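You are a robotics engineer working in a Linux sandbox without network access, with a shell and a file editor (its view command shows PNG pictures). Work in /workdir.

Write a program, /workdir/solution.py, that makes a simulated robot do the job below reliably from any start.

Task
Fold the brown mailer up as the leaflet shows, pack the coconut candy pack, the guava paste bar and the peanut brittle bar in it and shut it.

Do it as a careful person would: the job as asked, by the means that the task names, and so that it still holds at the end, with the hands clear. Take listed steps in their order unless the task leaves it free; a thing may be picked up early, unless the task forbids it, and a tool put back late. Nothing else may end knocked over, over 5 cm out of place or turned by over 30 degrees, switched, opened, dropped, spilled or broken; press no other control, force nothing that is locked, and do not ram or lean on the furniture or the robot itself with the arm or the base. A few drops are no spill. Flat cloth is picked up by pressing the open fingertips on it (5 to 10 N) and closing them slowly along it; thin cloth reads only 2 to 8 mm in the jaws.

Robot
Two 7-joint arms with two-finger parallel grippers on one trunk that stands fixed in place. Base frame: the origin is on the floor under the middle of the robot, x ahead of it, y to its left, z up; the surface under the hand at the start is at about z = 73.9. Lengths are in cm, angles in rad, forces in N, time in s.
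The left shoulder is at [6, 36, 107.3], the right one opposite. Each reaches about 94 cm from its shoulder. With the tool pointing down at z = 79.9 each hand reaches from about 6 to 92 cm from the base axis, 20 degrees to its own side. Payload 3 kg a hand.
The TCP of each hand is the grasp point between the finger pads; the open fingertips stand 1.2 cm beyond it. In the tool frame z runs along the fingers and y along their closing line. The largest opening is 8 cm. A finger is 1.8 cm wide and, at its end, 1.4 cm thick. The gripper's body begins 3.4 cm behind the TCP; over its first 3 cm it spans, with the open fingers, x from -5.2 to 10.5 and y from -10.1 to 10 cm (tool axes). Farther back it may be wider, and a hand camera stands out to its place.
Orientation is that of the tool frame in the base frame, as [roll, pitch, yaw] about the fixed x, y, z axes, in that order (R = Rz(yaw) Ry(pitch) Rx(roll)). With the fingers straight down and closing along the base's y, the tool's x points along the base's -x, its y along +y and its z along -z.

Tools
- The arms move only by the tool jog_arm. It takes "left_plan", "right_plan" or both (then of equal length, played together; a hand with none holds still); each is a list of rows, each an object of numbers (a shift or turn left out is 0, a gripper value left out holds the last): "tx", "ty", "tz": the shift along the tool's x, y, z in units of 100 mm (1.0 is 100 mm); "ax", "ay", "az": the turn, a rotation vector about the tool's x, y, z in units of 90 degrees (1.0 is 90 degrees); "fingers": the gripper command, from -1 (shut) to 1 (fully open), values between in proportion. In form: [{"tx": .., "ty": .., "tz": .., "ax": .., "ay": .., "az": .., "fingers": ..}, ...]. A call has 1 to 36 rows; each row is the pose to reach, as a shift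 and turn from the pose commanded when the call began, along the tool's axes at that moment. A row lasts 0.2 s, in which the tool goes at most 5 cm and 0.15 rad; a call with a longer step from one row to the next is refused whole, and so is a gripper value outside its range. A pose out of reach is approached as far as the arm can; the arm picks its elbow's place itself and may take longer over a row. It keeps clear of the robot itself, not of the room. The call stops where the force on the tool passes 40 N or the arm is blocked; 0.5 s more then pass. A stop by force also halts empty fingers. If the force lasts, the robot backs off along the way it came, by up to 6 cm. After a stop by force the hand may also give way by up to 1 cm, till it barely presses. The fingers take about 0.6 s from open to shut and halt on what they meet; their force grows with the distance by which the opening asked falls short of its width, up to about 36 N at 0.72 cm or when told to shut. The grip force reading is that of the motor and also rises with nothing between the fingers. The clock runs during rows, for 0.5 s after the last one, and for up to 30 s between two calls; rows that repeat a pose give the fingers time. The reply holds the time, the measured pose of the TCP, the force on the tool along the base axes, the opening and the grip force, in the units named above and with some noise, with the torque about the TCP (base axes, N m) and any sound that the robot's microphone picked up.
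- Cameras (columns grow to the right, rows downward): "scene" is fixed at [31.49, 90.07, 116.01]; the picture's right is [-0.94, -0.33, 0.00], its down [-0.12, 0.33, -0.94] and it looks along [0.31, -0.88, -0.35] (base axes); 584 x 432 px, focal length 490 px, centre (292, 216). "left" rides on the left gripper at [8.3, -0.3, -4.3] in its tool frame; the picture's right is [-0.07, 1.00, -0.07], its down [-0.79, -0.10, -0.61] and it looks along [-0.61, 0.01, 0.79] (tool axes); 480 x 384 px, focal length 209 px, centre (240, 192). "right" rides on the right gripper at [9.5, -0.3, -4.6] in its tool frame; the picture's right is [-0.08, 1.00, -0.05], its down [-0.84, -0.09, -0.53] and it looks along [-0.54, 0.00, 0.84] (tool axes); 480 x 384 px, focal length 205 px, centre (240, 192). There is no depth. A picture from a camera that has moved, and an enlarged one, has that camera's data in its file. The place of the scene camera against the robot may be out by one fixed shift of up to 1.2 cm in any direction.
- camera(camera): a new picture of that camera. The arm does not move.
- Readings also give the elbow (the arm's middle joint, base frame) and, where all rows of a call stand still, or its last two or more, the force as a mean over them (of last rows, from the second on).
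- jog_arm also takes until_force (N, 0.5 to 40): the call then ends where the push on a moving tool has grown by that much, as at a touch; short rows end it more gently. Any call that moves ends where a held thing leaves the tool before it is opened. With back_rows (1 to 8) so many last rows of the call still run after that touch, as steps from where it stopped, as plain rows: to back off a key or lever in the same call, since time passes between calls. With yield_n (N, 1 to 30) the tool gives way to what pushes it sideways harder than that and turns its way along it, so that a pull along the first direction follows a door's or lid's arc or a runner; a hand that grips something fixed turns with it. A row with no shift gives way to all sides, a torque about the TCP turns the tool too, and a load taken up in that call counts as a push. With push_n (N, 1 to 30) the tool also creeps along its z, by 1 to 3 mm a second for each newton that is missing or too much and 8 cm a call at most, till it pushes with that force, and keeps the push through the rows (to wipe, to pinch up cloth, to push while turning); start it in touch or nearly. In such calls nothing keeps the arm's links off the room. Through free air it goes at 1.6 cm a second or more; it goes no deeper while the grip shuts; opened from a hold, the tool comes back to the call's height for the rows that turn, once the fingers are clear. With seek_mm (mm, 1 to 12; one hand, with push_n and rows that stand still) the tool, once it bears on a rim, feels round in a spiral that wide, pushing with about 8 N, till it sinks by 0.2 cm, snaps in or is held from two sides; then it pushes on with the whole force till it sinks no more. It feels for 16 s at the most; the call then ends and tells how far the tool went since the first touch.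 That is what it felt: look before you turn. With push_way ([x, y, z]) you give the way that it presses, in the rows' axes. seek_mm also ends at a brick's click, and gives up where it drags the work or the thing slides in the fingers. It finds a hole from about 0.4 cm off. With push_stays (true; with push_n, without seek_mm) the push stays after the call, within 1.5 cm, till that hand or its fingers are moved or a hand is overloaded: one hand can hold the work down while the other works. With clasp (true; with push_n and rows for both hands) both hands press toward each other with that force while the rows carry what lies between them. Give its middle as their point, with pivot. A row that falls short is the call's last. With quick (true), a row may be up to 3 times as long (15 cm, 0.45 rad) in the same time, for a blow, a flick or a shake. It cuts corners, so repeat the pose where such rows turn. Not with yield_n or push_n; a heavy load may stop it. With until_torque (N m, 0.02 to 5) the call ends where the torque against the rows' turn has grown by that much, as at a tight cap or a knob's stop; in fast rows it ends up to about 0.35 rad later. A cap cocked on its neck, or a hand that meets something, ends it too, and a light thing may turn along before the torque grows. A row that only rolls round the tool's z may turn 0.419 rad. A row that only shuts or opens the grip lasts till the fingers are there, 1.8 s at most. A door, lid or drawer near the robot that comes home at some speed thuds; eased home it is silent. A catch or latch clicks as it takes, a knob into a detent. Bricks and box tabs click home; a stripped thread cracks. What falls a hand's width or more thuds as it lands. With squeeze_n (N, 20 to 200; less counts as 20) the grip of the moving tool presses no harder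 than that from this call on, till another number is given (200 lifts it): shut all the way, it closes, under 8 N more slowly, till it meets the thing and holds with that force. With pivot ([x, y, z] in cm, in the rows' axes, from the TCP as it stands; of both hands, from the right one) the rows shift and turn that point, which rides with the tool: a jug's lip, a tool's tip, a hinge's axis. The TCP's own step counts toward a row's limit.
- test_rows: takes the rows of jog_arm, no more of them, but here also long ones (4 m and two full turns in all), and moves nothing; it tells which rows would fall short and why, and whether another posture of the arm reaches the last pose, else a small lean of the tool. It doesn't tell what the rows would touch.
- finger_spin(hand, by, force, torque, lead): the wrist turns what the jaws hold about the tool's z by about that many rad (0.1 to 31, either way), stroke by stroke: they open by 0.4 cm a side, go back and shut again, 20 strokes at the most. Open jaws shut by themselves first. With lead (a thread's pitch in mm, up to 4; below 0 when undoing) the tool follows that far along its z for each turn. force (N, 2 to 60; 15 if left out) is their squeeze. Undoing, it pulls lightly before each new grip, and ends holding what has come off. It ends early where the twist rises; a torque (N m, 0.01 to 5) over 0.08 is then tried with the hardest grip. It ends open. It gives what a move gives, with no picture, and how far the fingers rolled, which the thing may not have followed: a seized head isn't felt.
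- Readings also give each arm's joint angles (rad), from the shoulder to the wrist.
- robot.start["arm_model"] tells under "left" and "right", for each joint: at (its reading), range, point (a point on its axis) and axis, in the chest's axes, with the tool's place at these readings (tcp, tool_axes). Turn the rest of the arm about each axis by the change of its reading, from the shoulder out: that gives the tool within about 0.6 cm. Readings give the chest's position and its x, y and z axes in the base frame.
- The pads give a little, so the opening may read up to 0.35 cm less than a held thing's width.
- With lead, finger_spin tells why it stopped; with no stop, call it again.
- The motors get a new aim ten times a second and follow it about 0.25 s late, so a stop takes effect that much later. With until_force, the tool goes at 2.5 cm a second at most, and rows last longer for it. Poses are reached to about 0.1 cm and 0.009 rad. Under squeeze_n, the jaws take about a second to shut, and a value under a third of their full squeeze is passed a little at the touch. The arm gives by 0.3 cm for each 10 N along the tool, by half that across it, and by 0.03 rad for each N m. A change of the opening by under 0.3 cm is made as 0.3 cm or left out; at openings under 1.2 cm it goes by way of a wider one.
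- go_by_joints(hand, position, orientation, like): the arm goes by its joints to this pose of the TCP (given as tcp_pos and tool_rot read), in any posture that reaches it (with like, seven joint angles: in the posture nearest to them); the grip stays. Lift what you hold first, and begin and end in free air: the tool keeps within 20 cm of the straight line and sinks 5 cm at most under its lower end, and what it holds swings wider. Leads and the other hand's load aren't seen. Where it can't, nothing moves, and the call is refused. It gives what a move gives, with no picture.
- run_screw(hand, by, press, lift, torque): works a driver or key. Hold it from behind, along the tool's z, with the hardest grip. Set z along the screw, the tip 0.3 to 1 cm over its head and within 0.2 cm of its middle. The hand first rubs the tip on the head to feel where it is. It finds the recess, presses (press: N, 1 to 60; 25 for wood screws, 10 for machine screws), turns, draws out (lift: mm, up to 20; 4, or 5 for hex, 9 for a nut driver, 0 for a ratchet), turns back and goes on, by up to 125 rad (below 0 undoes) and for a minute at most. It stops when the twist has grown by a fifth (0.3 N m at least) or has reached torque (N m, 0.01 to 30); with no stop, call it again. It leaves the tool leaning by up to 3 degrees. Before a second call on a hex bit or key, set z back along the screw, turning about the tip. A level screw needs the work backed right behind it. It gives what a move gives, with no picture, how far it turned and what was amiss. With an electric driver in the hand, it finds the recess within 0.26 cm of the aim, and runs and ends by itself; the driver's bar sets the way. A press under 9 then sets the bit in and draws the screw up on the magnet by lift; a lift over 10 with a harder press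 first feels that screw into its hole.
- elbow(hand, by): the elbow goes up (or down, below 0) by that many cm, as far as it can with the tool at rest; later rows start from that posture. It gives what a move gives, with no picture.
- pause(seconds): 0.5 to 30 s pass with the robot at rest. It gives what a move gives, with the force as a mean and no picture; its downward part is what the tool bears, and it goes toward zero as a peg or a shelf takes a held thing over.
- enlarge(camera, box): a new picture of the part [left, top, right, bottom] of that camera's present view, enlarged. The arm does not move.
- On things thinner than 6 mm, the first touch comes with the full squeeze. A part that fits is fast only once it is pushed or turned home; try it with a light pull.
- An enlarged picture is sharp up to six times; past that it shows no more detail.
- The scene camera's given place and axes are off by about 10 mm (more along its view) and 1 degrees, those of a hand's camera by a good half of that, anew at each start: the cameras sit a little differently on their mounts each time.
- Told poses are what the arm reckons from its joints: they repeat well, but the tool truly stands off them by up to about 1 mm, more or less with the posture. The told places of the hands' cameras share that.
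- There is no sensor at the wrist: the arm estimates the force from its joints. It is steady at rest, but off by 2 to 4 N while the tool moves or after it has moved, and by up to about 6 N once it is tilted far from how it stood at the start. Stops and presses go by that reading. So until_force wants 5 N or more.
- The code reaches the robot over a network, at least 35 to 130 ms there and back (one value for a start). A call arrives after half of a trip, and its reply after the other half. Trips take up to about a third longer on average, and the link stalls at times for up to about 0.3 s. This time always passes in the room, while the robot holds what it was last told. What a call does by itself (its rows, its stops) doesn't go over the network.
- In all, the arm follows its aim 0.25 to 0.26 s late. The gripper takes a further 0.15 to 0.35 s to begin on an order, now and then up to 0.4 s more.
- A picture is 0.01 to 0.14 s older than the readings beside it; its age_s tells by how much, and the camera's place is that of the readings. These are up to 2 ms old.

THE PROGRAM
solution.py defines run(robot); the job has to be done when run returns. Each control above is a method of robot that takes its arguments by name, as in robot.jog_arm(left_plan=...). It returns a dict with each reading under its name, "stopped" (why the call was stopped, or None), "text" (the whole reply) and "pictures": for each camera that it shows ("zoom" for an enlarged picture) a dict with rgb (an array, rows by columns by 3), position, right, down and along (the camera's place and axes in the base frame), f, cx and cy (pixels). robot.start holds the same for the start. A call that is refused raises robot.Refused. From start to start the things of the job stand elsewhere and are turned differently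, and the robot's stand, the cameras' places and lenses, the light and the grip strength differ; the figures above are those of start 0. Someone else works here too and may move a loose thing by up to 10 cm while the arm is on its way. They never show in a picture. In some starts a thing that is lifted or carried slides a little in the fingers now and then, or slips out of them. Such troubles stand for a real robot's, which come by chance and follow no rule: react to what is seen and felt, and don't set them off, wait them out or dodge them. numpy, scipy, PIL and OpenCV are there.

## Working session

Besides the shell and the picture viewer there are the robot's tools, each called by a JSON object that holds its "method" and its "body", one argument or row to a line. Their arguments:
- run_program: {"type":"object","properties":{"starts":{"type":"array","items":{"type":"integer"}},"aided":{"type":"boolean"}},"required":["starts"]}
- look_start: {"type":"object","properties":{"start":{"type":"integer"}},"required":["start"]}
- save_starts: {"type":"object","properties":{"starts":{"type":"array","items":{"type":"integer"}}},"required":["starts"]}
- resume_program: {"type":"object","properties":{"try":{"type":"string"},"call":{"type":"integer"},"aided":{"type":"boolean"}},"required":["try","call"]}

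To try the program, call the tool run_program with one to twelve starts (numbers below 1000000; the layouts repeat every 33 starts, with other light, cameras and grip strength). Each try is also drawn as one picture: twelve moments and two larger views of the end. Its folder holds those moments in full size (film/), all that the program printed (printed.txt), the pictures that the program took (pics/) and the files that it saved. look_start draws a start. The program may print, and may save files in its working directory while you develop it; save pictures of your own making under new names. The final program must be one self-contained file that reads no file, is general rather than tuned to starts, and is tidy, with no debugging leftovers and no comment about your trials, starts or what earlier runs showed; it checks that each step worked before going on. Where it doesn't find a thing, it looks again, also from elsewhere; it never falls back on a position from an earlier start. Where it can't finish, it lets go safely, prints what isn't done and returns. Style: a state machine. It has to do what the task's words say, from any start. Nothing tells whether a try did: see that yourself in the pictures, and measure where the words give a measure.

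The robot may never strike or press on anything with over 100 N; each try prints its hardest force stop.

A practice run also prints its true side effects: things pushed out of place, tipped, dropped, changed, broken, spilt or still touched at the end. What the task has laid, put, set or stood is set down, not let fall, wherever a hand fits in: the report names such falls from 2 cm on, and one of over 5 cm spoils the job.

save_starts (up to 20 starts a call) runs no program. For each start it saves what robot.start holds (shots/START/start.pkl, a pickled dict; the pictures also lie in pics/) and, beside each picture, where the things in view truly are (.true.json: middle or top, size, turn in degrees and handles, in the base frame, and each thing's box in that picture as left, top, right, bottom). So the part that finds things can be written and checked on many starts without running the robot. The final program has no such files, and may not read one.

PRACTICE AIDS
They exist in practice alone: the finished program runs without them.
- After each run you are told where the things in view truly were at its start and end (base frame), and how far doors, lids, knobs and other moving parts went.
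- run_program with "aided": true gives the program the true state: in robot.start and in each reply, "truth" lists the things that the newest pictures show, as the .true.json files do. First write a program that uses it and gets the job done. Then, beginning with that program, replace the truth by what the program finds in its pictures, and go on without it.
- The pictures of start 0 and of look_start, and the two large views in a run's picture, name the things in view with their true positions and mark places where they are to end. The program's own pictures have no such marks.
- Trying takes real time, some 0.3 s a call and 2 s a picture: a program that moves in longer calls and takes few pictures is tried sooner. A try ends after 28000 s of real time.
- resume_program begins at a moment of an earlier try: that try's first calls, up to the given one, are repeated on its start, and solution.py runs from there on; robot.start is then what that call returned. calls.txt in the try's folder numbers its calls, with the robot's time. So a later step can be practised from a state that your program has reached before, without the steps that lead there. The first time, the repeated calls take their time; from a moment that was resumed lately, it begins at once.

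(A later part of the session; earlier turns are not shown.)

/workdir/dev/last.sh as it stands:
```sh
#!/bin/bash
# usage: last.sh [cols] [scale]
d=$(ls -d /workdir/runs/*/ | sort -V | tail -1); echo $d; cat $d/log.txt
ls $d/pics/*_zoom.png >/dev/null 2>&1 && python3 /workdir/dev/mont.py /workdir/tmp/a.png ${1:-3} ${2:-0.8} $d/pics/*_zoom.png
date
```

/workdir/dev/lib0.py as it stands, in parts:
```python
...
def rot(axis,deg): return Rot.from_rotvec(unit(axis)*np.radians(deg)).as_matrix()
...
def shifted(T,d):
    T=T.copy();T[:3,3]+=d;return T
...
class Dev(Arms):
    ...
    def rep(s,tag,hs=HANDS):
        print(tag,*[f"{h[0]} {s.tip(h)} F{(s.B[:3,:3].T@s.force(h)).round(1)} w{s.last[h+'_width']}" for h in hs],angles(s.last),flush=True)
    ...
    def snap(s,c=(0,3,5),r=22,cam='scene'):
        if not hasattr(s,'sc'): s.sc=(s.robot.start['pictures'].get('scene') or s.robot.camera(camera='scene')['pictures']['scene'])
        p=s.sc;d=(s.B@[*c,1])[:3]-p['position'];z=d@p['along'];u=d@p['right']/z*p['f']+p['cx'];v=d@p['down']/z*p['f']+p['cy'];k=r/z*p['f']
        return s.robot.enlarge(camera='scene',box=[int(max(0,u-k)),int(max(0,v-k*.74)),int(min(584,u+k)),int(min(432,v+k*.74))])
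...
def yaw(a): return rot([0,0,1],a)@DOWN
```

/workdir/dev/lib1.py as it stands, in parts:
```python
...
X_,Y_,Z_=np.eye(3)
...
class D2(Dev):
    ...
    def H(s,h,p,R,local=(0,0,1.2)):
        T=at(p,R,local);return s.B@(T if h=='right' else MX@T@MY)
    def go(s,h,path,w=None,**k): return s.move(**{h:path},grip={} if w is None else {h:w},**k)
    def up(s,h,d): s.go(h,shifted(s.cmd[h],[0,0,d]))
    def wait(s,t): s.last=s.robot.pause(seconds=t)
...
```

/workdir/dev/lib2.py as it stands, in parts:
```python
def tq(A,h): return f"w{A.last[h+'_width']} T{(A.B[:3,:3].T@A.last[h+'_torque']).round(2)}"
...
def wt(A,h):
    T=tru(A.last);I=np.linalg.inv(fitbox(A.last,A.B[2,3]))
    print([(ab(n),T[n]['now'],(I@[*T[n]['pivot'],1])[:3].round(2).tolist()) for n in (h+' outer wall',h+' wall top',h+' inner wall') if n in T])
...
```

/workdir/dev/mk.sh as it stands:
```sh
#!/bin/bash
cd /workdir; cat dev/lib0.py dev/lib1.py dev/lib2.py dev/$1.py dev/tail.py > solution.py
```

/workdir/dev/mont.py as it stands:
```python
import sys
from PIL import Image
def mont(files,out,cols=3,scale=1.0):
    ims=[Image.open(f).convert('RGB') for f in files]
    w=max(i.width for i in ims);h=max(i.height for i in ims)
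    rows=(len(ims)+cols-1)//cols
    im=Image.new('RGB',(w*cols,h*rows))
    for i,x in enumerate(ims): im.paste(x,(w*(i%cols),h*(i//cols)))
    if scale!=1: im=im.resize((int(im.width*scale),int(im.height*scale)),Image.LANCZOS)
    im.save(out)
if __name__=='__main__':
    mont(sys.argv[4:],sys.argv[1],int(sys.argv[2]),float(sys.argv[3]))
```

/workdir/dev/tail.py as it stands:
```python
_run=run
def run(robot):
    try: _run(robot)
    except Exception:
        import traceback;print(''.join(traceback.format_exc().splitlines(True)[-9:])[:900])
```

{"method": "run_program", "body": {
  "starts": [3,7,8,9,33],
  "aided": true
}}

```text
start 3: the program ran to its end; ended at 8 s after 6 calls; force stops 1, the hardest at 40 N; side effects: none; picture: runs/047_start3/film.png
truly, at the start (base frame, cm): brown mailer middle [46.7, -10.1, 74.8], turned -113.0 degrees; coconut candy pack middle [61.1, -42.6, 75.6]; brown mailer inside top [47.1, -10.3, 75.0], turned -113.0 degrees; guava paste bar middle [38.3, -40.3, 75.5], turned 84.0 degrees; peanut brittle bar middle [46.9, 19.0, 75.4], turned -98.0 degrees; brown mailer right inner wall middle [38.4, -30.2, 74.8], turned to 0.0 degrees (shut 90.0, open 0.0); brown mailer right wall top middle [39.9, -26.5, 74.8], turned to 0.0 degrees (shut 90.0, open 0.0); brown mailer right outer wall middle [41.5, -22.7, 74.8], turned to -0.0 degrees (shut 90.0, open 0.0); brown mailer right back ear middle [50.7, -24.8, 74.8], turned to 0.0 degrees (shut 90.0, open 0.0); brown mailer left outer wall middle [52.0, 2.4, 74.8], turned to -0.0 degrees (shut 90.0, open 0.0); brown mailer left wall top middle [53.5, 6.2, 74.8], turned to 0.0 degrees (shut 90.0, open 0.0); brown mailer left inner wall middle [55.1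, 9.9, 74.8], turned to 0.0 degrees (shut 90.0, open 0.0); brown mailer left back ear middle [59.9, -2.6, 74.8], turned to 0.0 degrees (shut 90.0, open 0.0); brown mailer right lid wing middle [59.5, -27.9, 74.8], turned to 0.0 degrees (shut 90.0, open 0.0); brown mailer left front ear middle [42.8, 4.5, 74.8], turned to -0.0 degrees (shut 90.0, open 0.0); brown mailer right front ear middle [33.6, -17.7, 74.8], turned to -0.0 degrees (shut 90.0, open 0.0)
truly, at the end (base frame, cm): brown mailer middle [46.7, -10.1, 74.8], turned -113.0 degrees; coconut candy pack middle [61.1, -42.6, 75.6]; brown mailer inside top [47.1, -10.3, 75.0], turned -113.0 degrees; peanut brittle bar middle [46.9, 19.0, 75.4], turned -98.0 degrees; brown mailer right back ear middle [50.7, -24.8, 74.8], turned to 0.0 degrees (shut 90.0, open 0.0); brown mailer left front ear middle [42.8, 4.5, 74.8], turned to -0.0 degrees (shut 90.0, open 0.0); brown mailer right wall top middle [39.9, -26.5, 74.8], turned to 0.0 degrees (shut 90.0, open 0.0); brown mailer right outer wall middle [41.5, -22.7, 74.8], turned to -0.0 degrees (shut 90.0, open 0.0); brown mailer left wall top middle [53.5, 6.2, 74.8], turned to 0.0 degrees (shut 90.0, open 0.0); brown mailer left outer wall middle [52.0, 2.4, 74.8], turned to -0.0 degrees (shut 90.0, open 0.0); brown mailer right inner wall middle [38.4, -30.2, 74.8], turned to 0.0 degrees (shut 90.0, open 0.0); brown mailer left inner wall middle [55.1, 9.9, 74.8], turned to 0.0 degrees (shut 90.0, open 0.0); brown mailer right lid wing middle [59.5, -27.9, 74.8], turned to 0.0 degrees (shut 90.0, open 0.0); brown mailer back wall middle [55.4, -13.8, 74.8], turned to -0.0 degrees (shut 90.0, open 0.0); brown mailer front wall middle [38.1, -6.5, 74.8],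 turned to -0.0 degrees (shut 90.0, open 0.0); brown mailer right front ear middle [33.6, -17.7, 74.8], turned to -0.0 degrees (shut 90.0, open 0.0)
truly, parts that move: brown mailer right inner wall turns from 90 (shut) to 0 (open) degrees: 0 at the start, 0 to 0 on the way, 0 at the end; brown mailer right wall top turns from 90 (shut) to 0 (open) degrees: 0 at the start, 0 to 0 on the way, 0 at the end; brown mailer right outer wall turns from 90 (shut) to 0 (open) degrees: -0 at the start, -0 to -0 on the way, -0 at the end; brown mailer right back ear turns from 90 (shut) to 0 (open) degrees: 0 at the start, 0 to 0 on the way, 0 at the end; brown mailer left outer wall turns from 90 (shut) to 0 (open) degrees: -0 at the start, -0 to -0 on the way, -0 at the end; brown mailer left wall top turns from 90 (shut) to 0 (open) degrees: 0 at the start, 0 to 0 on the way, 0 at the end; brown mailer left inner wall turns from 90 (shut) to 0 (open) degrees: 0 at the start, 0 to 0 on the way, 0 at the end; brown mailer left back ear turns from 90 (shut) to 0 (open) degrees: 0 at the start, 0 to 0 on the way, 0 at the end

start 7: the program ran to its end; ended at 67 s after 29 calls; force stops 0; side effects: none; picture: runs/047_start7/film.png
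truly, at the start (base frame, cm): brown mailer middle [47.3, 8.3, 73.5], turned -120.0 degrees; coconut candy pack middle [57.8, -39.1, 74.2]; brown mailer inside top [47.6, 8.1, 73.6], turned -120.0 degrees; guava paste bar middle [40.6, 42.9, 74.2], turned 86.0 degrees; peanut brittle bar middle [50.7, -22.6, 74.1], turned 120.0 degrees; brown mailer left outer wall middle [54.1, 20.1, 73.5], turned to -0.0 degrees (shut 90.0, open 0.0); brown mailer left wall top middle [56.1, 23.7, 73.5], turned to 0.0 degrees (shut 90.0, open 0.0); brown mailer left front ear middle [45.3, 23.4, 73.5], turned to -0.0 degrees (shut 90.0, open 0.0); brown mailer left inner wall middle [58.1, 27.2, 73.5], turned to 0.0 degrees (shut 90.0, open 0.0); brown mailer left back ear middle [61.3, 14.1, 73.5], turned to 0.0 degrees (shut 90.0, open 0.0); brown mailer right lid wing middle [57.7, -10.9, 73.5], turned to 0.0 degrees (shut 90.0, open 0.0); brown mailer front wall middle [39.2, 13.0, 73.5], turned to 0.0 degrees (shut 90.0, open 0.0); brown mailer back wall middle [55.4, 3.7, 73.5], turned to -0.0 degrees (shut 90.0, open 0.0); brown mailer right back ear middle [49.3, -6.7, 73.5], turned to 0.0 degrees (shut 90.0, open 0.0); brown mailer left lid wing middle [69.1, 9.0, 73.5], turned to 0.0 degrees (shut 90.0, open 0.0); brown mailer tuck flap middle [71.1, -5.4, 73.5], turned to -0.0 degrees (shut 90.0, open 0.0)
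truly, at the end (base frame, cm): brown mailer middle [48.3, -5.0, 73.5], turned -82.0 degrees; coconut candy pack middle [57.8, -39.1, 74.2]; brown mailer inside top [48.7, -4.9, 73.6], turned -82.0 degrees; guava paste bar middle [40.6, 42.9, 74.2], turned 86.0 degrees; peanut brittle bar middle [59.3, -26.0, 74.1], turned 99.0 degrees; brown mailer left front ear middle [38.7, 5.7, 76.3], turned to 0.6 degrees (shut 90.0, open 0.0); brown mailer front wall middle [40.4, -6.2, 76.4], turned to 50.5 degrees (shut 90.0, open 0.0); brown mailer right front ear middle [43.8, -15.4, 77.9], turned to 86.0 degrees (shut 90.0, open 0.0); brown mailer left outer wall middle [46.3, 8.5, 73.5], turned to 0.0 degrees (shut 90.0, open 0.0); brown mailer right outer wall middle [50.3, -18.4, 73.5], turned to 0.0 degrees (shut 90.0, open 0.0); brown mailer right wall top middle [50.9, -22.5, 73.5], turned to 0.0 degrees (shut 90.0, open 0.0); brown mailer left wall top middle [45.7, 12.5, 73.5], turned to 0.0 degrees (shut 90.0, open 0.0); brown mailer right inner wall middle [51.5, -26.5, 73.5], turned to 0.0 degrees (shut 90.0, open 0.0); brown mailer left inner wall middle [45.1, 16.5, 73.5], turned to -0.0 degrees (shut 90.0, open 0.0); brown mailer right back ear middle [59.2, -15.5, 73.5], turned to 1.3 degrees (shut 90.0, open 0.0); brown mailer left back ear middle [55.7, 8.3, 73.5], turned to 0.3 degrees (shut 90.0, open 0.0)
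truly, parts that move: brown mailer left outer wall turns from 90 (shut) to 0 (open) degrees: -0 at the start, -0 to 0.3 on the way, 0 at the end; brown mailer left wall top turns from 90 (shut) to 0 (open) degrees: 0 at the start, 0 to 0 on the way, 0 at the end; brown mailer left front ear turns from 90 (shut) to 0 (open) degrees: -0 at the start, -0 to 0.6 on the way, 0.6 at the end; brown mailer left inner wall turns from 90 (shut) to 0 (open) degrees: 0 at the start, 0 to 0 on the way, -0 at the end; brown mailer left back ear turns from 90 (shut) to 0 (open) degrees: 0 at the start, 0 to 0.3 on the way, 0.3 at the end; brown mailer right lid wing turns from 90 (shut) to 0 (open) degrees: 0 at the start, 0 to 0 on the way, 0 at the end; brown mailer front wall turns from 90 (shut) to 0 (open) degrees: 0 at the start, 0 to 87.9 on the way, 50.5 at the end; brown mailer back wall turns from 90 (shut) to 0 (open) degrees: -0 at the start, -0 to -0 on the way, -0 at the end

start 8: the program ran to its end; ended at 9 s after 6 calls; force stops 1, the hardest at 40 N; side effects: none; picture: runs/047_start8/film.png
truly, at the start (base frame, cm): brown mailer middle [47.9, -10.7, 74.4], turned -99.0 degrees; coconut candy pack middle [54.1, -42.0, 75.1]; brown mailer inside top [48.3, -10.8, 74.5], turned -99.0 degrees; guava paste bar middle [35.3, -52.3, 75.1], turned 55.0 degrees; peanut brittle bar middle [39.0, 17.7, 75.1], turned 71.0 degrees; brown mailer left wall top middle [50.7, 6.7, 74.4], turned to 0.0 degrees (shut 90.0, open 0.0); brown mailer left outer wall middle [50.1, 2.7, 74.4], turned to -0.0 degrees (shut 90.0, open 0.0); brown mailer left inner wall middle [51.4, 10.7, 74.4], turned to 0.0 degrees (shut 90.0, open 0.0); brown mailer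 left front ear middle [40.7, 2.6, 74.4], turned to -0.0 degrees (shut 90.0, open 0.0); brown mailer left back ear middle [58.9, -0.4, 74.4], turned to 0.0 degrees (shut 90.0, open 0.0); brown mailer front wall middle [38.6, -9.2, 74.4], turned to -0.0 degrees (shut 90.0, open 0.0); brown mailer back wall middle [57.2, -12.2, 74.4], turned to -0.0 degrees (shut 90.0, open 0.0); brown mailer right inner wall middle [44.4, -32.2, 74.4], turned to 0.0 degrees (shut 90.0, open 0.0); brown mailer left lid wing middle [68.1, -2.4, 74.4], turned to 0.0 degrees (shut 90.0, open 0.0); brown mailer right wall top middle [45.0, -28.2, 74.4], turned to 0.0 degrees (shut 90.0, open 0.0); brown mailer lid middle [66.3, -13.7, 74.4], turned to -0.0 degrees (shut 90.0, open 0.0)
truly, at the end (base frame, cm): brown mailer middle [47.7, -10.6, 74.4], turned -100.0 degrees; coconut candy pack middle [54.1, -42.0, 75.1]; brown mailer inside top [48.1, -10.7, 74.5], turned -100.0 degrees; guava paste bar middle [35.3, -52.3, 75.1], turned 55.0 degrees; peanut brittle bar middle [39.0, 17.7, 75.1], turned 71.0 degrees; brown mailer right back ear middle [54.8, -24.0, 74.4], turned to 0.0 degrees (shut 90.0, open 0.0); brown mailer left front ear middle [40.6, 2.8, 74.4], turned to 0.0 degrees (shut 90.0, open 0.0); brown mailer right wall top middle [44.7, -28.1, 74.4], turned to 0.0 degrees (shut 90.0, open 0.0); brown mailer right outer wall middle [45.4, -24.0, 74.4], turned to 0.0 degrees (shut 90.0, open 0.0); brown mailer left outer wall middle [50.0, 2.8, 74.4], turned to 0.0 degrees (shut 90.0, open 0.0); brown mailer left wall top middle [50.7, 6.8, 74.4], turned to 0.0 degrees (shut 90.0, open 0.0); brown mailer right inner wall middle [44.1, -32.0, 74.4], turned to 0.0 degrees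 (shut 90.0, open 0.0); brown mailer left inner wall middle [51.4, 10.8, 74.4], turned to 0.0 degrees (shut 90.0, open 0.0); brown mailer right lid wing middle [64.1, -25.1, 74.4], turned to 0.0 degrees (shut 90.0, open 0.0); brown mailer back wall middle [57.0, -12.2, 74.4], turned to -0.0 degrees (shut 90.0, open 0.0); brown mailer front wall middle [38.5, -9.1, 74.4], turned to 0.0 degrees (shut 90.0, open 0.0)
truly, parts that move: brown mailer left wall top turns from 90 (shut) to 0 (open) degrees: 0 at the start, 0 to 0 on the way, 0 at the end; brown mailer left outer wall turns from 90 (shut) to 0 (open) degrees: -0 at the start, -0 to -0 on the way, 0 at the end; brown mailer left inner wall turns from 90 (shut) to 0 (open) degrees: 0 at the start, 0 to 0 on the way, 0 at the end; brown mailer left front ear turns from 90 (shut) to 0 (open) degrees: -0 at the start, -0 to -0 on the way, 0 at the end; brown mailer left back ear turns from 90 (shut) to 0 (open) degrees: 0 at the start, 0 to 0 on the way, 0 at the end; brown mailer front wall turns from 90 (shut) to 0 (open) degrees: -0 at the start, -0 to -0 on the way, 0 at the end; brown mailer back wall turns from 90 (shut) to 0 (open) degrees: -0 at the start, -0 to -0 on the way, -0 at the end; brown mailer right inner wall turns from 90 (shut) to 0 (open) degrees: 0 at the start, 0 to 0 on the way, 0 at the end

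start 9: the program ran to its end; ended at 70 s after 29 calls; force stops 0; side effects: none; picture: runs/047_start9/film.png
truly, at the start (base frame, cm): brown mailer middle [47.3, 15.2, 73.6], turned -77.0 degrees; coconut candy pack middle [71.6, -2.4, 74.3]; brown mailer inside top [47.7, 15.3, 73.8], turned -77.0 degrees; guava paste bar middle [57.0, 50.7, 74.3], turned -60.0 degrees; peanut brittle bar middle [53.6, -30.6, 74.3], turned 18.0 degrees; brown mailer left lid wing middle [62.7, 30.7, 73.6], turned to 0.0 degrees (shut 90.0, open 0.0); brown mailer left back ear middle [53.5, 29.1, 73.6], turned to 0.0 degrees (shut 90.0, open 0.0); brown mailer right inner wall middle [52.3, -5.9, 73.6], turned to 0.0 degrees (shut 90.0, open 0.0); brown mailer lid middle [65.4, 19.6, 73.6], turned to -0.0 degrees (shut 90.0, open 0.0); brown mailer back wall middle [56.4, 17.4, 73.6], turned to -0.0 degrees (shut 90.0, open 0.0); brown mailer left outer wall middle [44.1, 28.5, 73.6], turned to -0.0 degrees (shut 90.0, open 0.0); brown mailer left wall top middle [43.2, 32.5, 73.6], turned to 0.0 degrees (shut 90.0, open 0.0); brown mailer right wall top middle [51.4, -2.0, 73.6], turned to 0.0 degrees (shut 90.0, open 0.0); brown mailer left inner wall middle [42.3, 36.4, 73.6], turned to 0.0 degrees (shut 90.0, open 0.0); brown mailer tuck flap middle [74.1, 21.6, 73.6], turned to -0.0 degrees (shut 90.0, open 0.0); brown mailer right back ear middle [59.1, 5.7, 73.6], turned to 0.0 degrees (shut 90.0, open 0.0)
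truly, at the end (base frame, cm): brown mailer middle [51.0, -5.3, 73.6], turned -81.0 degrees; coconut candy pack middle [72.3, -20.4, 74.3]; brown mailer inside top [51.4, -5.2, 73.8], turned -81.0 degrees; guava paste bar middle [57.0, 50.7, 74.3], turned -60.0 degrees; peanut brittle bar middle [53.8, -33.5, 74.3], turned 10.0 degrees; brown mailer left front ear middle [41.3, 5.3, 76.4], turned to 0.6 degrees (shut 90.0, open 0.0); brown mailer front wall middle [43.1, -6.5, 76.5], turned to 50.5 degrees (shut 90.0, open 0.0); brown mailer right front ear middle [46.6, -15.8, 78.0], turned to 86.2 degrees (shut 90.0, open 0.0); brown mailer left outer wall middle [48.9, 8.1, 73.6], turned to 0.0 degrees (shut 90.0, open 0.0); brown mailer right outer wall middle [53.1, -18.7, 73.6], turned to 0.0 degrees (shut 90.0, open 0.0); brown mailer left wall top middle [48.2, 12.2, 73.6], turned to 0.0 degrees (shut 90.0, open 0.0); brown mailer right wall top middle [53.8, -22.8, 73.6], turned to 0.0 degrees (shut 90.0, open 0.0); brown mailer right inner wall middle [54.4, -26.7, 73.6], turned to 0.0 degrees (shut 90.0, open 0.0); brown mailer left inner wall middle [47.6, 16.2, 73.6], turned to 0.0 degrees (shut 90.0, open 0.0); brown mailer left back ear middle [58.3, 8.0, 73.6], turned to 0.4 degrees (shut 90.0, open 0.0); brown mailer right back ear middle [62.0, -15.7, 73.7], turned to 1.3 degrees (shut 90.0, open 0.0)
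truly, parts that move: brown mailer left lid wing turns from 90 (shut) to 0 (open) degrees: 0 at the start, 0 to 0 on the way, 0 at the end; brown mailer left back ear turns from 90 (shut) to 0 (open) degrees: 0 at the start, 0 to 0.4 on the way, 0.4 at the end; brown mailer right inner wall turns from 90 (shut) to 0 (open) degrees: 0 at the start, 0 to 0 on the way, 0 at the end; brown mailer lid turns from 90 (shut) to 0 (open) degrees: -0 at the start, -0 to -0 on the way, -0 at the end; brown mailer back wall turns from 90 (shut) to 0 (open) degrees: -0 at the start, -0 to -0 on the way, -0 at the end; brown mailer left outer wall turns from 90 (shut) to 0 (open) degrees: -0 at the start, -0 to 0.4 on the way, 0 at the end; brown mailer left wall top turns from 90 (shut) to 0 (open) degrees: 0 at the start, 0 to 0 on the way, 0 at the end; brown mailer right wall top turns from 90 (shut) to 0 (open) degrees: 0 at the start, 0 to 0 on the way, 0 at the end

start 33: the program ran to its end; ended at 68 s after 29 calls; force stops 0; side effects: none; picture: runs/047_start33/film.png
truly, at the start (base frame, cm): brown mailer middle [54.9, -8.9, 74.0], turned -126.0 degrees; coconut candy pack middle [55.5, -48.7, 74.7]; brown mailer inside top [55.2, -9.1, 74.2], turned -126.0 degrees; guava paste bar middle [36.4, -34.7, 74.7], turned 133.0 degrees; peanut brittle bar middle [47.3, 25.5, 74.6], turned -139.0 degrees; brown mailer right back ear middle [55.4, -24.0, 74.0], turned to 0.0 degrees (shut 90.0, open 0.0); brown mailer right inner wall middle [42.2, -26.5, 74.0], turned to 0.0 degrees (shut 90.0, open 0.0); brown mailer right wall top middle [44.6, -23.2, 74.0], turned to 0.0 degrees (shut 90.0, open 0.0); brown mailer left inner wall middle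 [67.6, 8.7, 74.0], turned to 0.0 degrees (shut 90.0, open 0.0); brown mailer right lid wing middle [63.3, -29.1, 74.0], turned to 0.0 degrees (shut 90.0, open 0.0); brown mailer left wall top middle [65.2, 5.5, 74.0], turned to 0.0 degrees (shut 90.0, open 0.0); brown mailer right outer wall middle [46.9, -19.9, 74.0], turned to -0.0 degrees (shut 90.0, open 0.0); brown mailer left outer wall middle [62.8, 2.2, 74.0], turned to -0.0 degrees (shut 90.0, open 0.0); brown mailer left front ear middle [54.4, 6.3, 74.0], turned to -0.0 degrees (shut 90.0, open 0.0); brown mailer left back ear middle [69.4, -4.5, 74.0], turned to 0.0 degrees (shut 90.0, open 0.0); brown mailer back wall middle [62.5, -14.4, 74.0], turned to -0.0 degrees (shut 90.0, open 0.0)
truly, at the end (base frame, cm): brown mailer middle [44.4, -9.5, 74.0], turned -100.0 degrees; brown mailer inside top [44.8, -9.6, 74.2], turned -100.0 degrees; guava paste bar middle [35.4, -37.1, 74.7], turned 157.0 degrees; peanut brittle bar middle [47.3, 25.5, 74.6], turned -139.0 degrees; brown mailer left front ear middle [38.7, 3.6, 76.8], turned to 0.6 degrees (shut 90.0, open 0.0); brown mailer front wall middle [36.6, -8.2, 76.9], turned to 50.8 degrees (shut 90.0, open 0.0); brown mailer right front ear middle [36.9, -18.0, 78.4], turned to 86.8 degrees (shut 90.0, open 0.0); brown mailer left outer wall middle [46.7, 3.9, 74.0], turned to 0.0 degrees (shut 90.0, open 0.0); brown mailer right outer wall middle [42.2, -23.0, 74.0], turned to -0.0 degrees (shut 90.0, open 0.0); brown mailer left wall top middle [47.4, 7.9, 74.0], turned to 0.0 degrees (shut 90.0, open 0.0); brown mailer right wall top middle [41.5, -27.0, 74.0], turned to 0.1 degrees (shut 90.0, open 0.0); brown mailer right inner wall middle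 [40.8, -31.0, 74.1], turned to 0.2 degrees (shut 90.0, open 0.0); brown mailer left inner wall middle [48.1, 11.9, 74.0], turned to 0.0 degrees (shut 90.0, open 0.0); brown mailer left back ear middle [55.6, 0.8, 74.0], turned to 0.2 degrees (shut 90.0, open 0.0); brown mailer right back ear middle [51.6, -22.9, 74.1], turned to 0.9 degrees (shut 90.0, open 0.0); brown mailer back wall middle [53.7, -11.1, 74.0], turned to -0.0 degrees (shut 90.0, open 0.0)
truly, parts that move: brown mailer right back ear turns from 90 (shut) to 0 (open) degrees: 0 at the start, 0 to 0.9 on the way, 0.9 at the end; brown mailer right inner wall turns from 90 (shut) to 0 (open) degrees: 0 at the start, 0 to 0.2 on the way, 0.2 at the end; brown mailer right wall top turns from 90 (shut) to 0 (open) degrees: 0 at the start, 0 to 0.1 on the way, 0.1 at the end; brown mailer left inner wall turns from 90 (shut) to 0 (open) degrees: 0 at the start, 0 to 0 on the way, 0 at the end; brown mailer right lid wing turns from 90 (shut) to 0 (open) degrees: 0 at the start, 0 to 0 on the way, 0 at the end; brown mailer left wall top turns from 90 (shut) to 0 (open) degrees: 0 at the start, 0 to 0 on the way, 0 at the end; brown mailer right outer wall turns from 90 (shut) to 0 (open) degrees: -0 at the start, -0 to 0.6 on the way, -0 at the end; brown mailer left outer wall turns from 90 (shut) to 0 (open) degrees: -0 at the start, -0 to 0.2 on the way, 0 at the end
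```

```bash
cd /workdir; for d in $(ls -d runs/*/ | sort -V | tail -5); do echo $d; grep -v '^w' $d/log.txt | cut -c1-150; done
```

```text
runs/047_start3/
edge 113 280 0.2298831833355502 35.611060646066875
   STOP stopped in row 5 (right hand): the force on the tool passed its limit at 40 N (the readings are from after the stop); the commanded pose is no
    A.go(h,A.H(h,[*p,1.5],R));A.go(h,[A.H(h,[*p,.5],R),A.H(h,[*p,-.25],R)],step=.4);z=A.tip(h)[2]+.01;A.up(h,1);return z
                              ~~~~^^^^^^^^^^^^^^^^^^^^^^^^^^^^^^^^^^^^^^^^^^^^^^^^^
  File "solution.py", line 113, in go
    def go(s,h,path,w=None,**k): return s.move(**{h:path},grip={} if w is None else {h:w},**k)
                                        ~~~~~~^^^^^^^^^^^^^^^^^^^^^^^^^^^^^^^^^^^^^^^^^^^^^^^^
  File "solution.py", line 57, in move
    if 'until_force' not in kw and 'push_n' not in kw: raise RuntimeError('stopped')
                                                       ^^^^^^^^^^^^^^^^^^^^^^^^^^^^^
RuntimeError: stopped

runs/047_start7/
edge 179 289 -0.23827322224561484 34.61573919133727
z [np.float64(0.08000392192310456), np.float64(0.08000152192694875)] 73.38000272192502
in l[-15.7  -7.3   0.1]F[1 2 0] r[15.8  7.3  0.1]F[1 0 0] | [ 0.  0. -0.] 0.0 t0
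moved l[-15.7  -7.4   0.1]F[ 1 -2  0] r[15.8  7.2  0.1]F[2 0 0] | [-0.  -0.3 -0. ] -1.1 t0
press r[6.2 1.  0.5]F[ 2 -5 15] | [ 0. -0. -0.] 0.0 t0
in l[-7.5 -8.4  3.9]F[ 0 -2 -4] r[6.2 1.1 0.6]F[ 1 -1 16] FW=27 RBE=2 ROW=2 | [-0.   0.3  0.3] -0.7 t2
pinch l[-7.5 -8.3  3.9]F[1 2 3] r[6.2 1.2 0.5]F[ 1  1 13] FW=52 ROW=0 | [ 0.   0.4 -0. ] -1.1 t0
down l[-7.4 -5.5  5.1]F[-2  1 16] FW=87 | [-0.1  0.4 -0. ] -0.4 t0
fe RFE=91 | [-0.1  0.2 -0. ] 1.1 t0
rest RFE=52 | [-0.1  0.1 -0. ] 0.7 t0
fe RFE=149 | [-0.1  0.  -0. ] 0.2 t0
rest RFE=86 | [-0. -0. -0.] 0.1 t0
open FW=50 | [-0.2  1.9 -0. ] -3.4 t0
runs/047_start8/
edge 152 299 0.1853826638400978 29.824211694110392
   STOP stopped in row 5 (right hand): the force on the tool passed its limit at 40 N (the readings are from after the stop); the commanded pose is no
    A.go(h,A.H(h,[*p,1.5],R));A.go(h,[A.H(h,[*p,.5],R),A.H(h,[*p,-.25],R)],step=.4);z=A.tip(h)[2]+.01;A.up(h,1);return z
                              ~~~~^^^^^^^^^^^^^^^^^^^^^^^^^^^^^^^^^^^^^^^^^^^^^^^^^
  File "solution.py", line 113, in go
    def go(s,h,path,w=None,**k): return s.move(**{h:path},grip={} if w is None else {h:w},**k)
                                        ~~~~~~^^^^^^^^^^^^^^^^^^^^^^^^^^^^^^^^^^^^^^^^^^^^^^^^
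  File "solution.py", line 57, in move
    if 'until_force' not in kw and 'push_n' not in kw: raise RuntimeError('stopped')
                                                       ^^^^^^^^^^^^^^^^^^^^^^^^^^^^^
RuntimeError: stopped

runs/047_start9/
edge 114 279 -0.17951853121191538 37.22409359987607
z [np.float64(0.01000261074174146), np.float64(0.030000099558656228)] 73.5200013551502
in l[-15.7  -7.3   0.1]F[0 0 2] r[15.7  7.2  0.1]F[ 0  0 -1] | [-0.  -0.  -0.1] -0.0 t0
moved l[-15.8  -7.4   0.1]F[-2 -2  0] r[15.8  7.2  0.1]F[ 1  1 -1] | [-0.3 -0.1 -0.1] 0.7 t0
press r[6.2 1.  0.5]F[ 1 -5 14] | [-0.  -0.  -0.1] -0.0 t0
in l[-7.5 -8.4  3.9]F[ 2 -3 -4] r[6.2 1.2 0.6]F[ 0 -1 16] FW=27 RBE=2 ROW=2 | [-0.   0.2  0.3] -0.6 t2
pinch l[-7.5 -8.2  4.2]F[2 1 4] r[6.3 1.2 0.5]F[ 1  2 12] FW=52 ROW=0 | [ 0.   0.4 -0.1] -1.3 t0
down l[-7.3 -5.3  5.3]F[ 0  0 18] FW=88 | [-0.   0.5 -0.1] -0.3 t0
fe RFE=90 | [-0.1  0.2 -0.1] 1.2 t0
rest RFE=51 | [-0.   0.1 -0.1] 0.6 t0
fe RFE=148 | [-0.   0.  -0.1] 0.2 t0
rest RFE=86 | [ 0.  -0.  -0.1] 0.2 t0
open FW=50 | [-0.1  2.  -0.1] -1.8 t0
runs/047_start33/
edge 160 320 0.130322340028811 32.28327579998437
z [np.float64(0.010021166577245602), np.float64(0.030002499557656874)] 73.92001183306746
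in l[-15.7  -7.3   0. ]F[-1  1  0] r[15.7  7.3  0.1]F[0 0 1] | [ 0.  -0.  -0.1] 0.0 t0
moved l[-15.8  -7.3   0.1]F[-2  1  0] r[15.8  7.3  0.1]F[1 1 0] | [-0.   0.4 -0.1] -1.2 t0
press r[6.2 1.  0.5]F[ 2 -3 19] | [-0.   0.  -0.1] -0.0 t0
in l[-7.5 -8.3  3.9]F[-1  0 -2] r[6.2 1.1 0.5]F[ 2 -2 19] FW=31 | [-0.   0.1  0. ] -0.5 t0
pinch l[-7.5 -8.3  3.9]F[1 3 2] r[6.2 1.2 0.5]F[ 1  0 17] FW=53 | [-0.   0.3 -0.1] -0.8 t0
down l[-7.4 -5.5  5. ]F[ 0  1 15] FW=88 | [-0.1  0.3 -0.1] -0.3 t0
fe RFE=91 | [-0.1  0.2 -0.1] 1.0 t0
rest RFE=52 | [-0.1  0.1 -0.1] 0.6 t0
fe RFE=149 | [-0.  -0.  -0.1] 0.1 t0
rest RFE=87 | [-0.  -0.  -0.1] 0.1 t0
open FW=51 | [-0.1  2.4 -0.1] -0.8 t0
```

```bash
cd /workdir; cat >> dev/lib2.py <<'EOF'
def overbend(A,amax=165):
    RH=rot(Y_,15)@yaw(90);e=(.86,0,1.2);P=[16.5,0]
    A.go('right',[A.H('right',[*P,12],RH,e),A.H('right',[*P,2],RH,e)],6)
    A.go('right',[A.H('right',[*P,.9],RH,e),A.H('right',[*P,-.2],RH,e)],step=.2);A.rep('press',['right'])
    A.go('left',[A.cmd['left']],8);A.up('left',6);A.rep('free',[])
    def W(a,r=6.3,off=0):
        t=np.radians(a);n=.15+off
        return A.H('left',[3,-5.65-r*np.cos(t)-n*np.sin(t),.15+r*np.sin(t)-n*np.cos(t)],rot(X_,np.interp(a,[40,110],[35,0]))@yaw(0),(-.86,0,1.2))
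    A.go('left',[shifted(W(20,8.5),[0,0,7]),W(20,8.5),W(30,6.8)],0)
    A.go('left',[W(a,6.8 if a<70 else 6.3) for a in range(45,136,15)]);A.rep('135',['left'])
    for a in range(143,amax+1,7): A.go('left',W(a),step=.3);A.rep(str(a),['left'])
    A.wait(5);A.go('left',[W(a) for a in range(150,74,-15)]);A.up('left',5);A.rep('rest',[])
EOF
cat > dev/e21.py <<'EOF'
def run(robot):
    A=D2(robot,73.885);overbend(A)
EOF
bash dev/mk.sh e21
```

```text
(no output)
```

{"method": "resume_program", "body": {
  "try": "043_start0",
  "call": 49,
  "aided": true
}}

```text
start 0: the program ran to its end; ended at 159 s after 13 calls; force stops 0; side effects: sweets box right side is still touched; picture: runs/048_start0/film.png
truly, at the start (base frame, cm): brown mailer middle [54.9, -8.9, 74.0], turned -126.0 degrees; coconut candy pack middle [55.5, -48.6, 74.7]; brown mailer inside top [55.2, -9.1, 74.2], turned -126.0 degrees; guava paste bar middle [36.4, -34.7, 74.7], turned 133.0 degrees; peanut brittle bar middle [47.3, 25.6, 74.6], turned -139.0 degrees; brown mailer left front ear middle [54.4, 6.3, 74.0], turned to -0.0 degrees (shut 90.0, open 0.0); brown mailer front wall middle [47.3, -3.4, 74.0], turned to 0.0 degrees (shut 90.0, open 0.0); brown mailer left outer wall middle [62.8, 2.2, 74.0], turned to -0.0 degrees (shut 90.0, open 0.0); brown mailer left wall top middle [65.2, 5.5, 74.0], turned to 0.0 degrees (shut 90.0, open 0.0); brown mailer left inner wall middle [67.6, 8.8, 74.0], turned to 0.0 degrees (shut 90.0, open 0.0); brown mailer right front ear middle [40.4, -13.2, 74.0], turned to -0.0 degrees (shut 90.0, open 0.0); brown mailer right inner wall middle [42.2, -26.5, 74.0], turned to 0.0 degrees (shut 90.0, open 0.0); brown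 mailer right wall top middle [44.6, -23.2, 74.0], turned to 0.0 degrees (shut 90.0, open 0.0); brown mailer right back ear middle [55.4, -24.0, 74.0], turned to 0.0 degrees (shut 90.0, open 0.0); brown mailer left back ear middle [69.4, -4.5, 74.0], turned to 0.0 degrees (shut 90.0, open 0.0); brown mailer right outer wall middle [47.0, -19.9, 74.0], turned to -0.0 degrees (shut 90.0, open 0.0)
truly, at the end (base frame, cm): brown mailer middle [42.6, -4.4, 74.0], turned -93.0 degrees; coconut candy pack middle [55.5, -48.6, 74.7]; brown mailer inside top [43.0, -4.4, 74.2], turned -93.0 degrees; guava paste bar middle [40.0, -48.1, 74.7], turned 180.0 degrees; peanut brittle bar middle [47.0, 25.9, 74.6], turned -144.0 degrees; brown mailer right wall top middle [41.8, -22.1, 74.0], turned to 0.4 degrees (shut 90.0, open 0.0); brown mailer right outer wall middle [42.0, -18.0, 74.0], turned to -0.0 degrees (shut 90.0, open 0.0); brown mailer right inner wall middle [41.6, -26.1, 74.1], turned to 0.0 degrees (shut 90.0, open 0.0); brown mailer right back ear middle [48.6, -16.7, 77.5], turned to 0.1 degrees (shut 90.0, open 0.0); brown mailer right front ear middle [35.3, -15.7, 77.7], turned to -32.0 degrees (shut 90.0, open 0.0); brown mailer front wall middle [37.2, -4.2, 77.7], turned to 92.6 degrees (shut 90.0, open 0.0); brown mailer left front ear middle [36.4, 7.5, 77.7], turned to -32.0 degrees (shut 90.0, open 0.0); brown mailer right lid wing middle [50.6, -16.3, 86.6], turned to 1.4 degrees (shut 90.0, open 0.0); brown mailer back wall middle [49.2, -4.7, 77.7], turned to 76.1 degrees (shut 90.0, open 0.0); brown mailer lid middle [51.3, -4.8, 86.7], turned to 1.5 degrees (shut 90.0, open 0.0); brown mailer left outer wall middle [43.3, 9.2, 74.0], turned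 to 0.0 degrees (shut 90.0, open 0.0)
truly, parts that move: brown mailer left front ear turns from 90 (shut) to 0 (open) degrees: -0 at the start, -64.8 to 0.6 on the way, -32 at the end; brown mailer front wall turns from 90 (shut) to 0 (open) degrees: 0 at the start, 0 to 158.6 on the way, 92.6 at the end; brown mailer left outer wall turns from 90 (shut) to 0 (open) degrees: -0 at the start, -0 to 0.1 on the way, 0 at the end; brown mailer left wall top turns from 90 (shut) to 0 (open) degrees: 0 at the start, 0 to 0 on the way, 0 at the end; brown mailer left inner wall turns from 90 (shut) to 0 (open) degrees: 0 at the start, 0 to 0 on the way, 0 at the end; brown mailer right front ear turns from 90 (shut) to 0 (open) degrees: -0 at the start, -64.8 to 0.6 on the way, -32 at the end; brown mailer right inner wall turns from 90 (shut) to 0 (open) degrees: 0 at the start, 0 to 0 on the way, 0 at the end; brown mailer right wall top turns from 90 (shut) to 0 (open) degrees: 0 at the start, 0 to 0.4 on the way, 0.4 at the end
```

```bash
cd /workdir; bash dev/last.sh 1 1
```

```text
/workdir/runs/048_start0/
press r[15.7  0.1  0.5]F[-1 -1 15] BW=76 FW=89 | [ 0. -0. -0.] 0.1 t0
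free FW=51 RLW=1 | [ 0.  0. -0.] -0.0 t0
135 l[-3.1 -2.2  4.8]F[-1 -2  2] FW=134 lid=2 | [ 0.   0.1 -0. ] -0.3 t0
143 l[-3.  -1.7  4.3]F[-1 -6  6] FW=139 LFE=-4 RFE=-5 | [ 0.1  0.2 -0. ] -0.6 t0
150 l[-2.9 -1.3  3.9]F[-1 -9 15] FW=143 LFE=-11 RFE=-11 | [ 0.1  0.3 -0. ] -0.8 t0
157 l[-2.9 -0.8  3.6]F[-3 -8 20] FW=147 LFE=-21 RFE=-21 | [ 0.1  0.6 -0. ] -1.6 t0
164 l[-2.9 -0.5  3.2]F[ -5 -11  30] FW=151 LFE=-30 RFE=-30 | [ 0.1  0.6 -0. ] -1.6 t0
rest FW=93 LFE=-32 RFE=-32 | [ 0.1  0.6 -0. ] -1.6 t0
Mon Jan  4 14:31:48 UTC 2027
```

```bash
cd /workdir; cat > dev/e21.py <<'EOF'
def run(robot):
    A=D2(robot,73.885);h='right'
    G=lambda x,z:A.H(h,[x,0,z],yaw(0))
    A.go(h,G(9.45,3.8),1.3);A.rep('loose '+tq(A,h),[h])
    A.go('left',[A.cmd['left']],8);A.up('left',6);A.rep('free',[])
    R=rot(X_,10)@rot(Y_,75)@yaw(-90)
    S=lambda x,y,z:A.H('left',[x,y,z],R)
    A.go('left',[A.H('left',[24,-5,16],yaw(90)),A.H('left',[24,0,14],yaw(0)),A.H('left',[22,5,10],rot(Y_,35)@yaw(-60)),S(19,10.6,6),S(16,10.6,4.3),S(13.2,10.6,4.3)],0)
    for y in (8,7,6,5,4.3): A.go('left',S(13,y,4.3),step=.5);A.rep(f'y{y}',['left'])
    A.go('left',[S(11.3,2.5,4.3),S(9.8,1.6,4.3)]);A.wait(4)
    A.go('left',[S(16,2,4.3),S(16,9.5,4.3),S(8.3,9.5,4.3)]);A.rep('behind',['left'])
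    for y in (8.2,7.8,7.4,7.1,6.9): A.go('left',S(8.3,y,4.3),step=.2);A.rep(f'y{y}',['left'])
    for z in (3.5,3.2,2.9,2.6):
        A.go(h,G(9.45,z),step=.15);A.rep(f'z{z} '+tq(A,h),[h]);wt(A,'right')
    A.go(h,[A.cmd[h]],.6);A.rep('sq '+tq(A,h),[h]);wt(A,h)
    A.go(h,G(9.45,3.8));A.go(h,[A.cmd[h]],4);A.rep('open '+tq(A,h),[h]);wt(A,h)
    A.snap((9,0,5),12)
EOF
bash dev/mk.sh e21
```

```text
(no output)
```

{"method": "resume_program", "body": {
  "try": "045_start0",
  "call": 85,
  "aided": true
}}

```text
start 0: the program ran to its end; ended at 261 s after 24 calls; force stops 1, the hardest at 40 N; side effects: sweets box lid is still touched; sweets box left dust is still touched; sweets box right side is still touched; sweets box right inner is still touched; sweets box left back ear is still touched; sweets box right roll is still touched; picture: runs/049_start0/film.png
truly, at the start (base frame, cm): brown mailer middle [54.9, -8.9, 74.0], turned -126.0 degrees; coconut candy pack middle [55.5, -48.6, 74.7]; brown mailer inside top [55.2, -9.1, 74.2], turned -126.0 degrees; guava paste bar middle [36.4, -34.7, 74.7], turned 133.0 degrees; peanut brittle bar middle [47.3, 25.6, 74.6], turned -139.0 degrees; brown mailer left front ear middle [54.4, 6.3, 74.0], turned to -0.0 degrees (shut 90.0, open 0.0); brown mailer front wall middle [47.3, -3.4, 74.0], turned to 0.0 degrees (shut 90.0, open 0.0); brown mailer left outer wall middle [62.8, 2.2, 74.0], turned to -0.0 degrees (shut 90.0, open 0.0); brown mailer left wall top middle [65.2, 5.5, 74.0], turned to 0.0 degrees (shut 90.0, open 0.0); brown mailer left inner wall middle [67.6, 8.8, 74.0], turned to 0.0 degrees (shut 90.0, open 0.0); brown mailer right front ear middle [40.4, -13.2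, 74.0], turned to -0.0 degrees (shut 90.0, open 0.0); brown mailer right inner wall middle [42.2, -26.5, 74.0], turned to 0.0 degrees (shut 90.0, open 0.0); brown mailer right wall top middle [44.6, -23.2, 74.0], turned to 0.0 degrees (shut 90.0, open 0.0); brown mailer right back ear middle [55.4, -24.0, 74.0], turned to 0.0 degrees (shut 90.0, open 0.0); brown mailer left back ear middle [69.4, -4.5, 74.0], turned to 0.0 degrees (shut 90.0, open 0.0); brown mailer right outer wall middle [47.0, -19.9, 74.0], turned to -0.0 degrees (shut 90.0, open 0.0)
truly, at the end (base frame, cm): brown mailer middle [41.4, -4.5, 74.0], turned -89.0 degrees; brown mailer inside top [41.8, -4.5, 74.2], turned -89.0 degrees; guava paste bar middle [40.0, -48.1, 74.7], turned 180.0 degrees; peanut brittle bar middle [47.5, 26.4, 74.6], turned -143.0 degrees; brown mailer right inner wall middle [41.5, -13.7, 78.1], turned to 114.5 degrees (shut 90.0, open 0.0); brown mailer right outer wall middle [41.5, -14.3, 77.8], turned to 90.1 degrees (shut 90.0, open 0.0); brown mailer right back ear middle [44.8, -13.9, 77.8], turned to 89.7 degrees (shut 90.0, open 0.0); brown mailer right wall top middle [41.5, -13.9, 81.7], turned to 65.4 degrees (shut 90.0, open 0.0); brown mailer right front ear middle [37.8, -14.0, 78.0], turned to 89.9 degrees (shut 90.0, open 0.0); brown mailer left back ear middle [44.9, 6.6, 77.7], turned to 54.5 degrees (shut 90.0, open 0.0); brown mailer back wall middle [47.2, -4.4, 77.8], turned to 87.3 degrees (shut 90.0, open 0.0); brown mailer left outer wall middle [41.1, 9.1, 74.0], turned to 0.1 degrees (shut 90.0, open 0.0); brown mailer right lid wing middle [47.2, -15.9, 86.9], turned to -0.9 degrees (shut 90.0, open 0.0); brown mailer front wall middle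 [35.1, -4.6, 77.7], turned to 81.4 degrees (shut 90.0, open 0.0); brown mailer left wall top middle [41.1, 13.2, 74.1], turned to 0.0 degrees (shut 90.0, open 0.0); brown mailer lid middle [47.0, -4.4, 87.0], turned to 6.4 degrees (shut 90.0, open 0.0)
truly, parts that move: brown mailer left front ear turns from 90 (shut) to 0 (open) degrees: -0 at the start, -0 to 0.6 on the way, 0.6 at the end; brown mailer front wall turns from 90 (shut) to 0 (open) degrees: 0 at the start, 0 to 88.9 on the way, 81.4 at the end; brown mailer left outer wall turns from 90 (shut) to 0 (open) degrees: -0 at the start, -0 to 0.2 on the way, 0.1 at the end; brown mailer left wall top turns from 90 (shut) to 0 (open) degrees: 0 at the start, 0 to 0 on the way, 0 at the end; brown mailer left inner wall turns from 90 (shut) to 0 (open) degrees: 0 at the start, 0 to 0 on the way, 0 at the end; brown mailer right front ear turns from 90 (shut) to 0 (open) degrees: -0 at the start, -0 to 90.3 on the way, 89.9 at the end; brown mailer right inner wall turns from 90 (shut) to 0 (open) degrees: 0 at the start, 0 to 122.8 on the way, 114.5 at the end; brown mailer right wall top turns from 90 (shut) to 0 (open) degrees: 0 at the start, 0 to 65.4 on the way, 65.4 at the end
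```

```bash
cd /workdir; bash dev/last.sh 1 1
```

```text
/workdir/runs/049_start0/
loose w1.39 T[-0.09  0.13 -0.01] r[ 9.3 -0.1  3.8]F[-1 -1  1] BW=79 FW=89 lid=2 RBE=90 RFE=90 RIW=122 RLW=1 ROW=90 RWT=50 | [ 0.1 -0.1  0.1] -0.6 t1
free FW=83 RWT=51 | [ 0.2 -0.1 -0. ] -0.0 t0
y8 l[-13.    8.    4.3]F[-2 -2 -1] FW=81 LBE=2 RIW=120 RWT=54 | [ 0.2 -0.1 -0. ] 0.2 t0
y7 l[-13.    7.    4.3]F[-4 -2 -1] BW=80 LBE=7 | [ 0.2 -0.4 -0. ] 1.6 t0
y6 l[-13.    6.1   4.4]F[-3 -3 -1] RWT=55 | [ 0.2 -0.8 -0. ] 4.1 t0
y5 l[-13.    5.    4.4]F[-2 -3 -1] | [ 0.2 -1.2 -0. ] 6.7 t0
y4.3 l[-13.    4.3   4.3]F[-1 -2 -1] RWT=57 | [ 0.2 -1.6 -0. ] 8.7 t0
   (left the tool)
behind l[-8.4  9.5  4.3]F[-5 -1 -1] BW=87 LBE=52 LLW=7 lid=5 RIW=118 | [0.2 0.3 0.1] -3.4 t0
y8.2 l[-8.4  8.3  4.3]F[-3 -1  0] LBE=54 RLW=-1 | [ 0.2 -0.2  0.1] -0.7 t0
y7.8 l[-8.4  7.8  4.3]F[-3 -2  0] | [ 0.1 -0.4  0.1] 0.3 t0
y7.4 l[-8.4  7.4  4.3]F[-4 -3 -1] LLW=8 | [ 0.2 -0.6  0.1] 1.4 t0
y7.1 l[-8.4  7.1  4.3]F[-4 -2 -1] | [ 0.2 -0.7  0.1] 2.0 t0
y6.9 l[-8.4  6.9  4.3]F[-4 -2 -1] | [ 0.2 -0.8  0.1] 2.7 t0
z3.5 w1.32 T[0.13 0.03 0.11] r[ 9.5 -0.   3.6]F[ 2 -2  2] | [ 0.2 -0.8  0.1] 2.7 t0
[('ROW', 90.3, [9.86, 0.0, 0.11]), ('RWT', 57.5, [9.86, 0.0, 7.61]), ('RIW', 117.9, [9.26, 0.02, 8.02])]
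   (left the tool)
z3.2 w1.3 T[0.41 0.04 0.15] r[9.4 0.1 3.5]F[ 2 -4  8] LLW=6 RWT=58 | [ 0.1 -0.8  0.1] 3.1 t0
[('ROW', 90.2, [9.78, 0.04, 0.11]), ('RWT', 58.2, [9.88, 0.03, 7.61]), ('RIW', 117.4, [9.28, 0.05, 8.02])]
z2.9 w1.32 T[ 0.31 -0.    0.18] r[9.4 0.1 3.4]F[ 3 -7 16] RIW=114 RWT=61 | [ 0.1 -0.7  0.1] 3.1 t0
[('ROW', 90.1, [9.78, 0.01, 0.11]), ('RWT', 61.2, [9.88, 0.01, 7.61]), ('RIW', 114.4, [9.28, 0.03, 8.02])]
z2.6 w1.34 T[ 0.2  -0.04  0.23] r[9.4 0.1 3.4]F[ 4 -8 23] RIW=112 RWT=63 | [ 0.1 -0.7  0.1] 3.2 t0
[('ROW', 90.0, [9.8, -0.03, 0.11]), ('RWT', 63.0, [9.9, -0.03, 7.61]), ('RIW', 112.5, [9.3, -0.01, 7.91])]
   STOP stopped in row 1 (right hand): the force on the tool passed its limit at 40 N (the readings are from after the stop); the commanded pose is now the measured one []
    A.go(h,[A.cmd[h]],.6);A.rep('sq '+tq(A,h),[h]);wt(A,h)
    ~~~~^^^^^^^^^^^^^^^^^
  File "solution.py", line 113, in go
    def go(s,h,path,w=None,**k): return s.move(**{h:path},grip={} if w is None else {h:w},**k)
                                        ~~~~~~^^^^^^^^^^^^^^^^^^^^^^^^^^^^^^^^^^^^^^^^^^^^^^^^
  File "solution.py", line 57, in move
    if 'until_force' not in kw and 'push_n' not in kw: raise RuntimeError('stopped')
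                                                       ^^^^^^^^^^^^^^^^^^^^^^^^^^^^^
RuntimeError: stopped

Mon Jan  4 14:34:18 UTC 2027
```

```bash
cd /workdir; cat >> dev/lib2.py <<'EOF'
def hold_side(A,h):
    RH=rot(Y_,15)@yaw(90);e=(.86,0,1.2);P=[19.5,0]
    A.go(h,[A.H(h,[*P,12],RH,e),A.H(h,[*P,2],RH,e)],6)
    A.go(h,[A.H(h,[*P,.9],RH,e),A.H(h,[*P,-.3],RH,e)],step=.2);A.rep('press',[h])
def overback(A,h,amax=160):
    def W(a,r=6.6,off=0):
        t=np.radians(a);n=.15+off
        return A.H(h,[2,5.65+r*np.cos(t)+n*np.sin(t),.15+r*np.sin(t)-n*np.cos(t)],yaw(180),(-.86,0,1.2))
    A.go(h,[A.H(h,[24,22,22],yaw(150)),W(55,26),W(62,23)],0)
    A.go(h,[W(a,r) for a,r in ((80,22),(95,20),(110,16),(122,11),(128,8),(131,6.6))],step=1.5);A.rep('131',[h])
    for a in range(138,amax+1,6): A.go(h,W(a),step=.2);A.rep(str(a),[h])
    for i in range(3): A.wait(3);A.rep('w',[h])
    A.go(h,[W(a) for a in (150,135)]+[W(a,r) for a,r in ((128,8),(122,11),(110,16),(95,20),(80,22))],step=1.5);A.up(h,6);A.rep('rest',[])
def overfront(A,h,amax=160):
    def W(a,r=6.6,off=0):
        t=np.radians(a);n=.15+off
        return A.H(h,[3,-5.65-r*np.cos(t)-n*np.sin(t),.15+r*np.sin(t)-n*np.cos(t)],rot(X_,np.interp(a,[40,110],[35,0]))@yaw(0),(-.86,0,1.2))
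    A.go(h,[A.H(h,[20,0,28],yaw(90)),shifted(W(20,8.5),[0,0,12]),W(20,8.5),W(30,6.8)],0)
    A.go(h,[W(a) for a in range(45,136,15)]);A.rep('135',[h])
    for a in range(141,amax+1,6): A.go(h,W(a),step=.2);A.rep(str(a),[h])
    for i in range(3): A.wait(3);A.rep('w',[h])
    A.go(h,[W(a) for a in range(150,74,-15)]);A.up(h,5);A.rep('rest',[])
EOF
cat > dev/e21.py <<'EOF'
def run(robot):
    A=D2(robot,73.885)
    A.go('left',[A.cmd['left']],8);A.up('left',6);A.rep('free',[])
    hold_side(A,'left');overback(A,'right',162);overfront(A,'right',165)
EOF
bash dev/mk.sh e21
```

```text
(no output)
```

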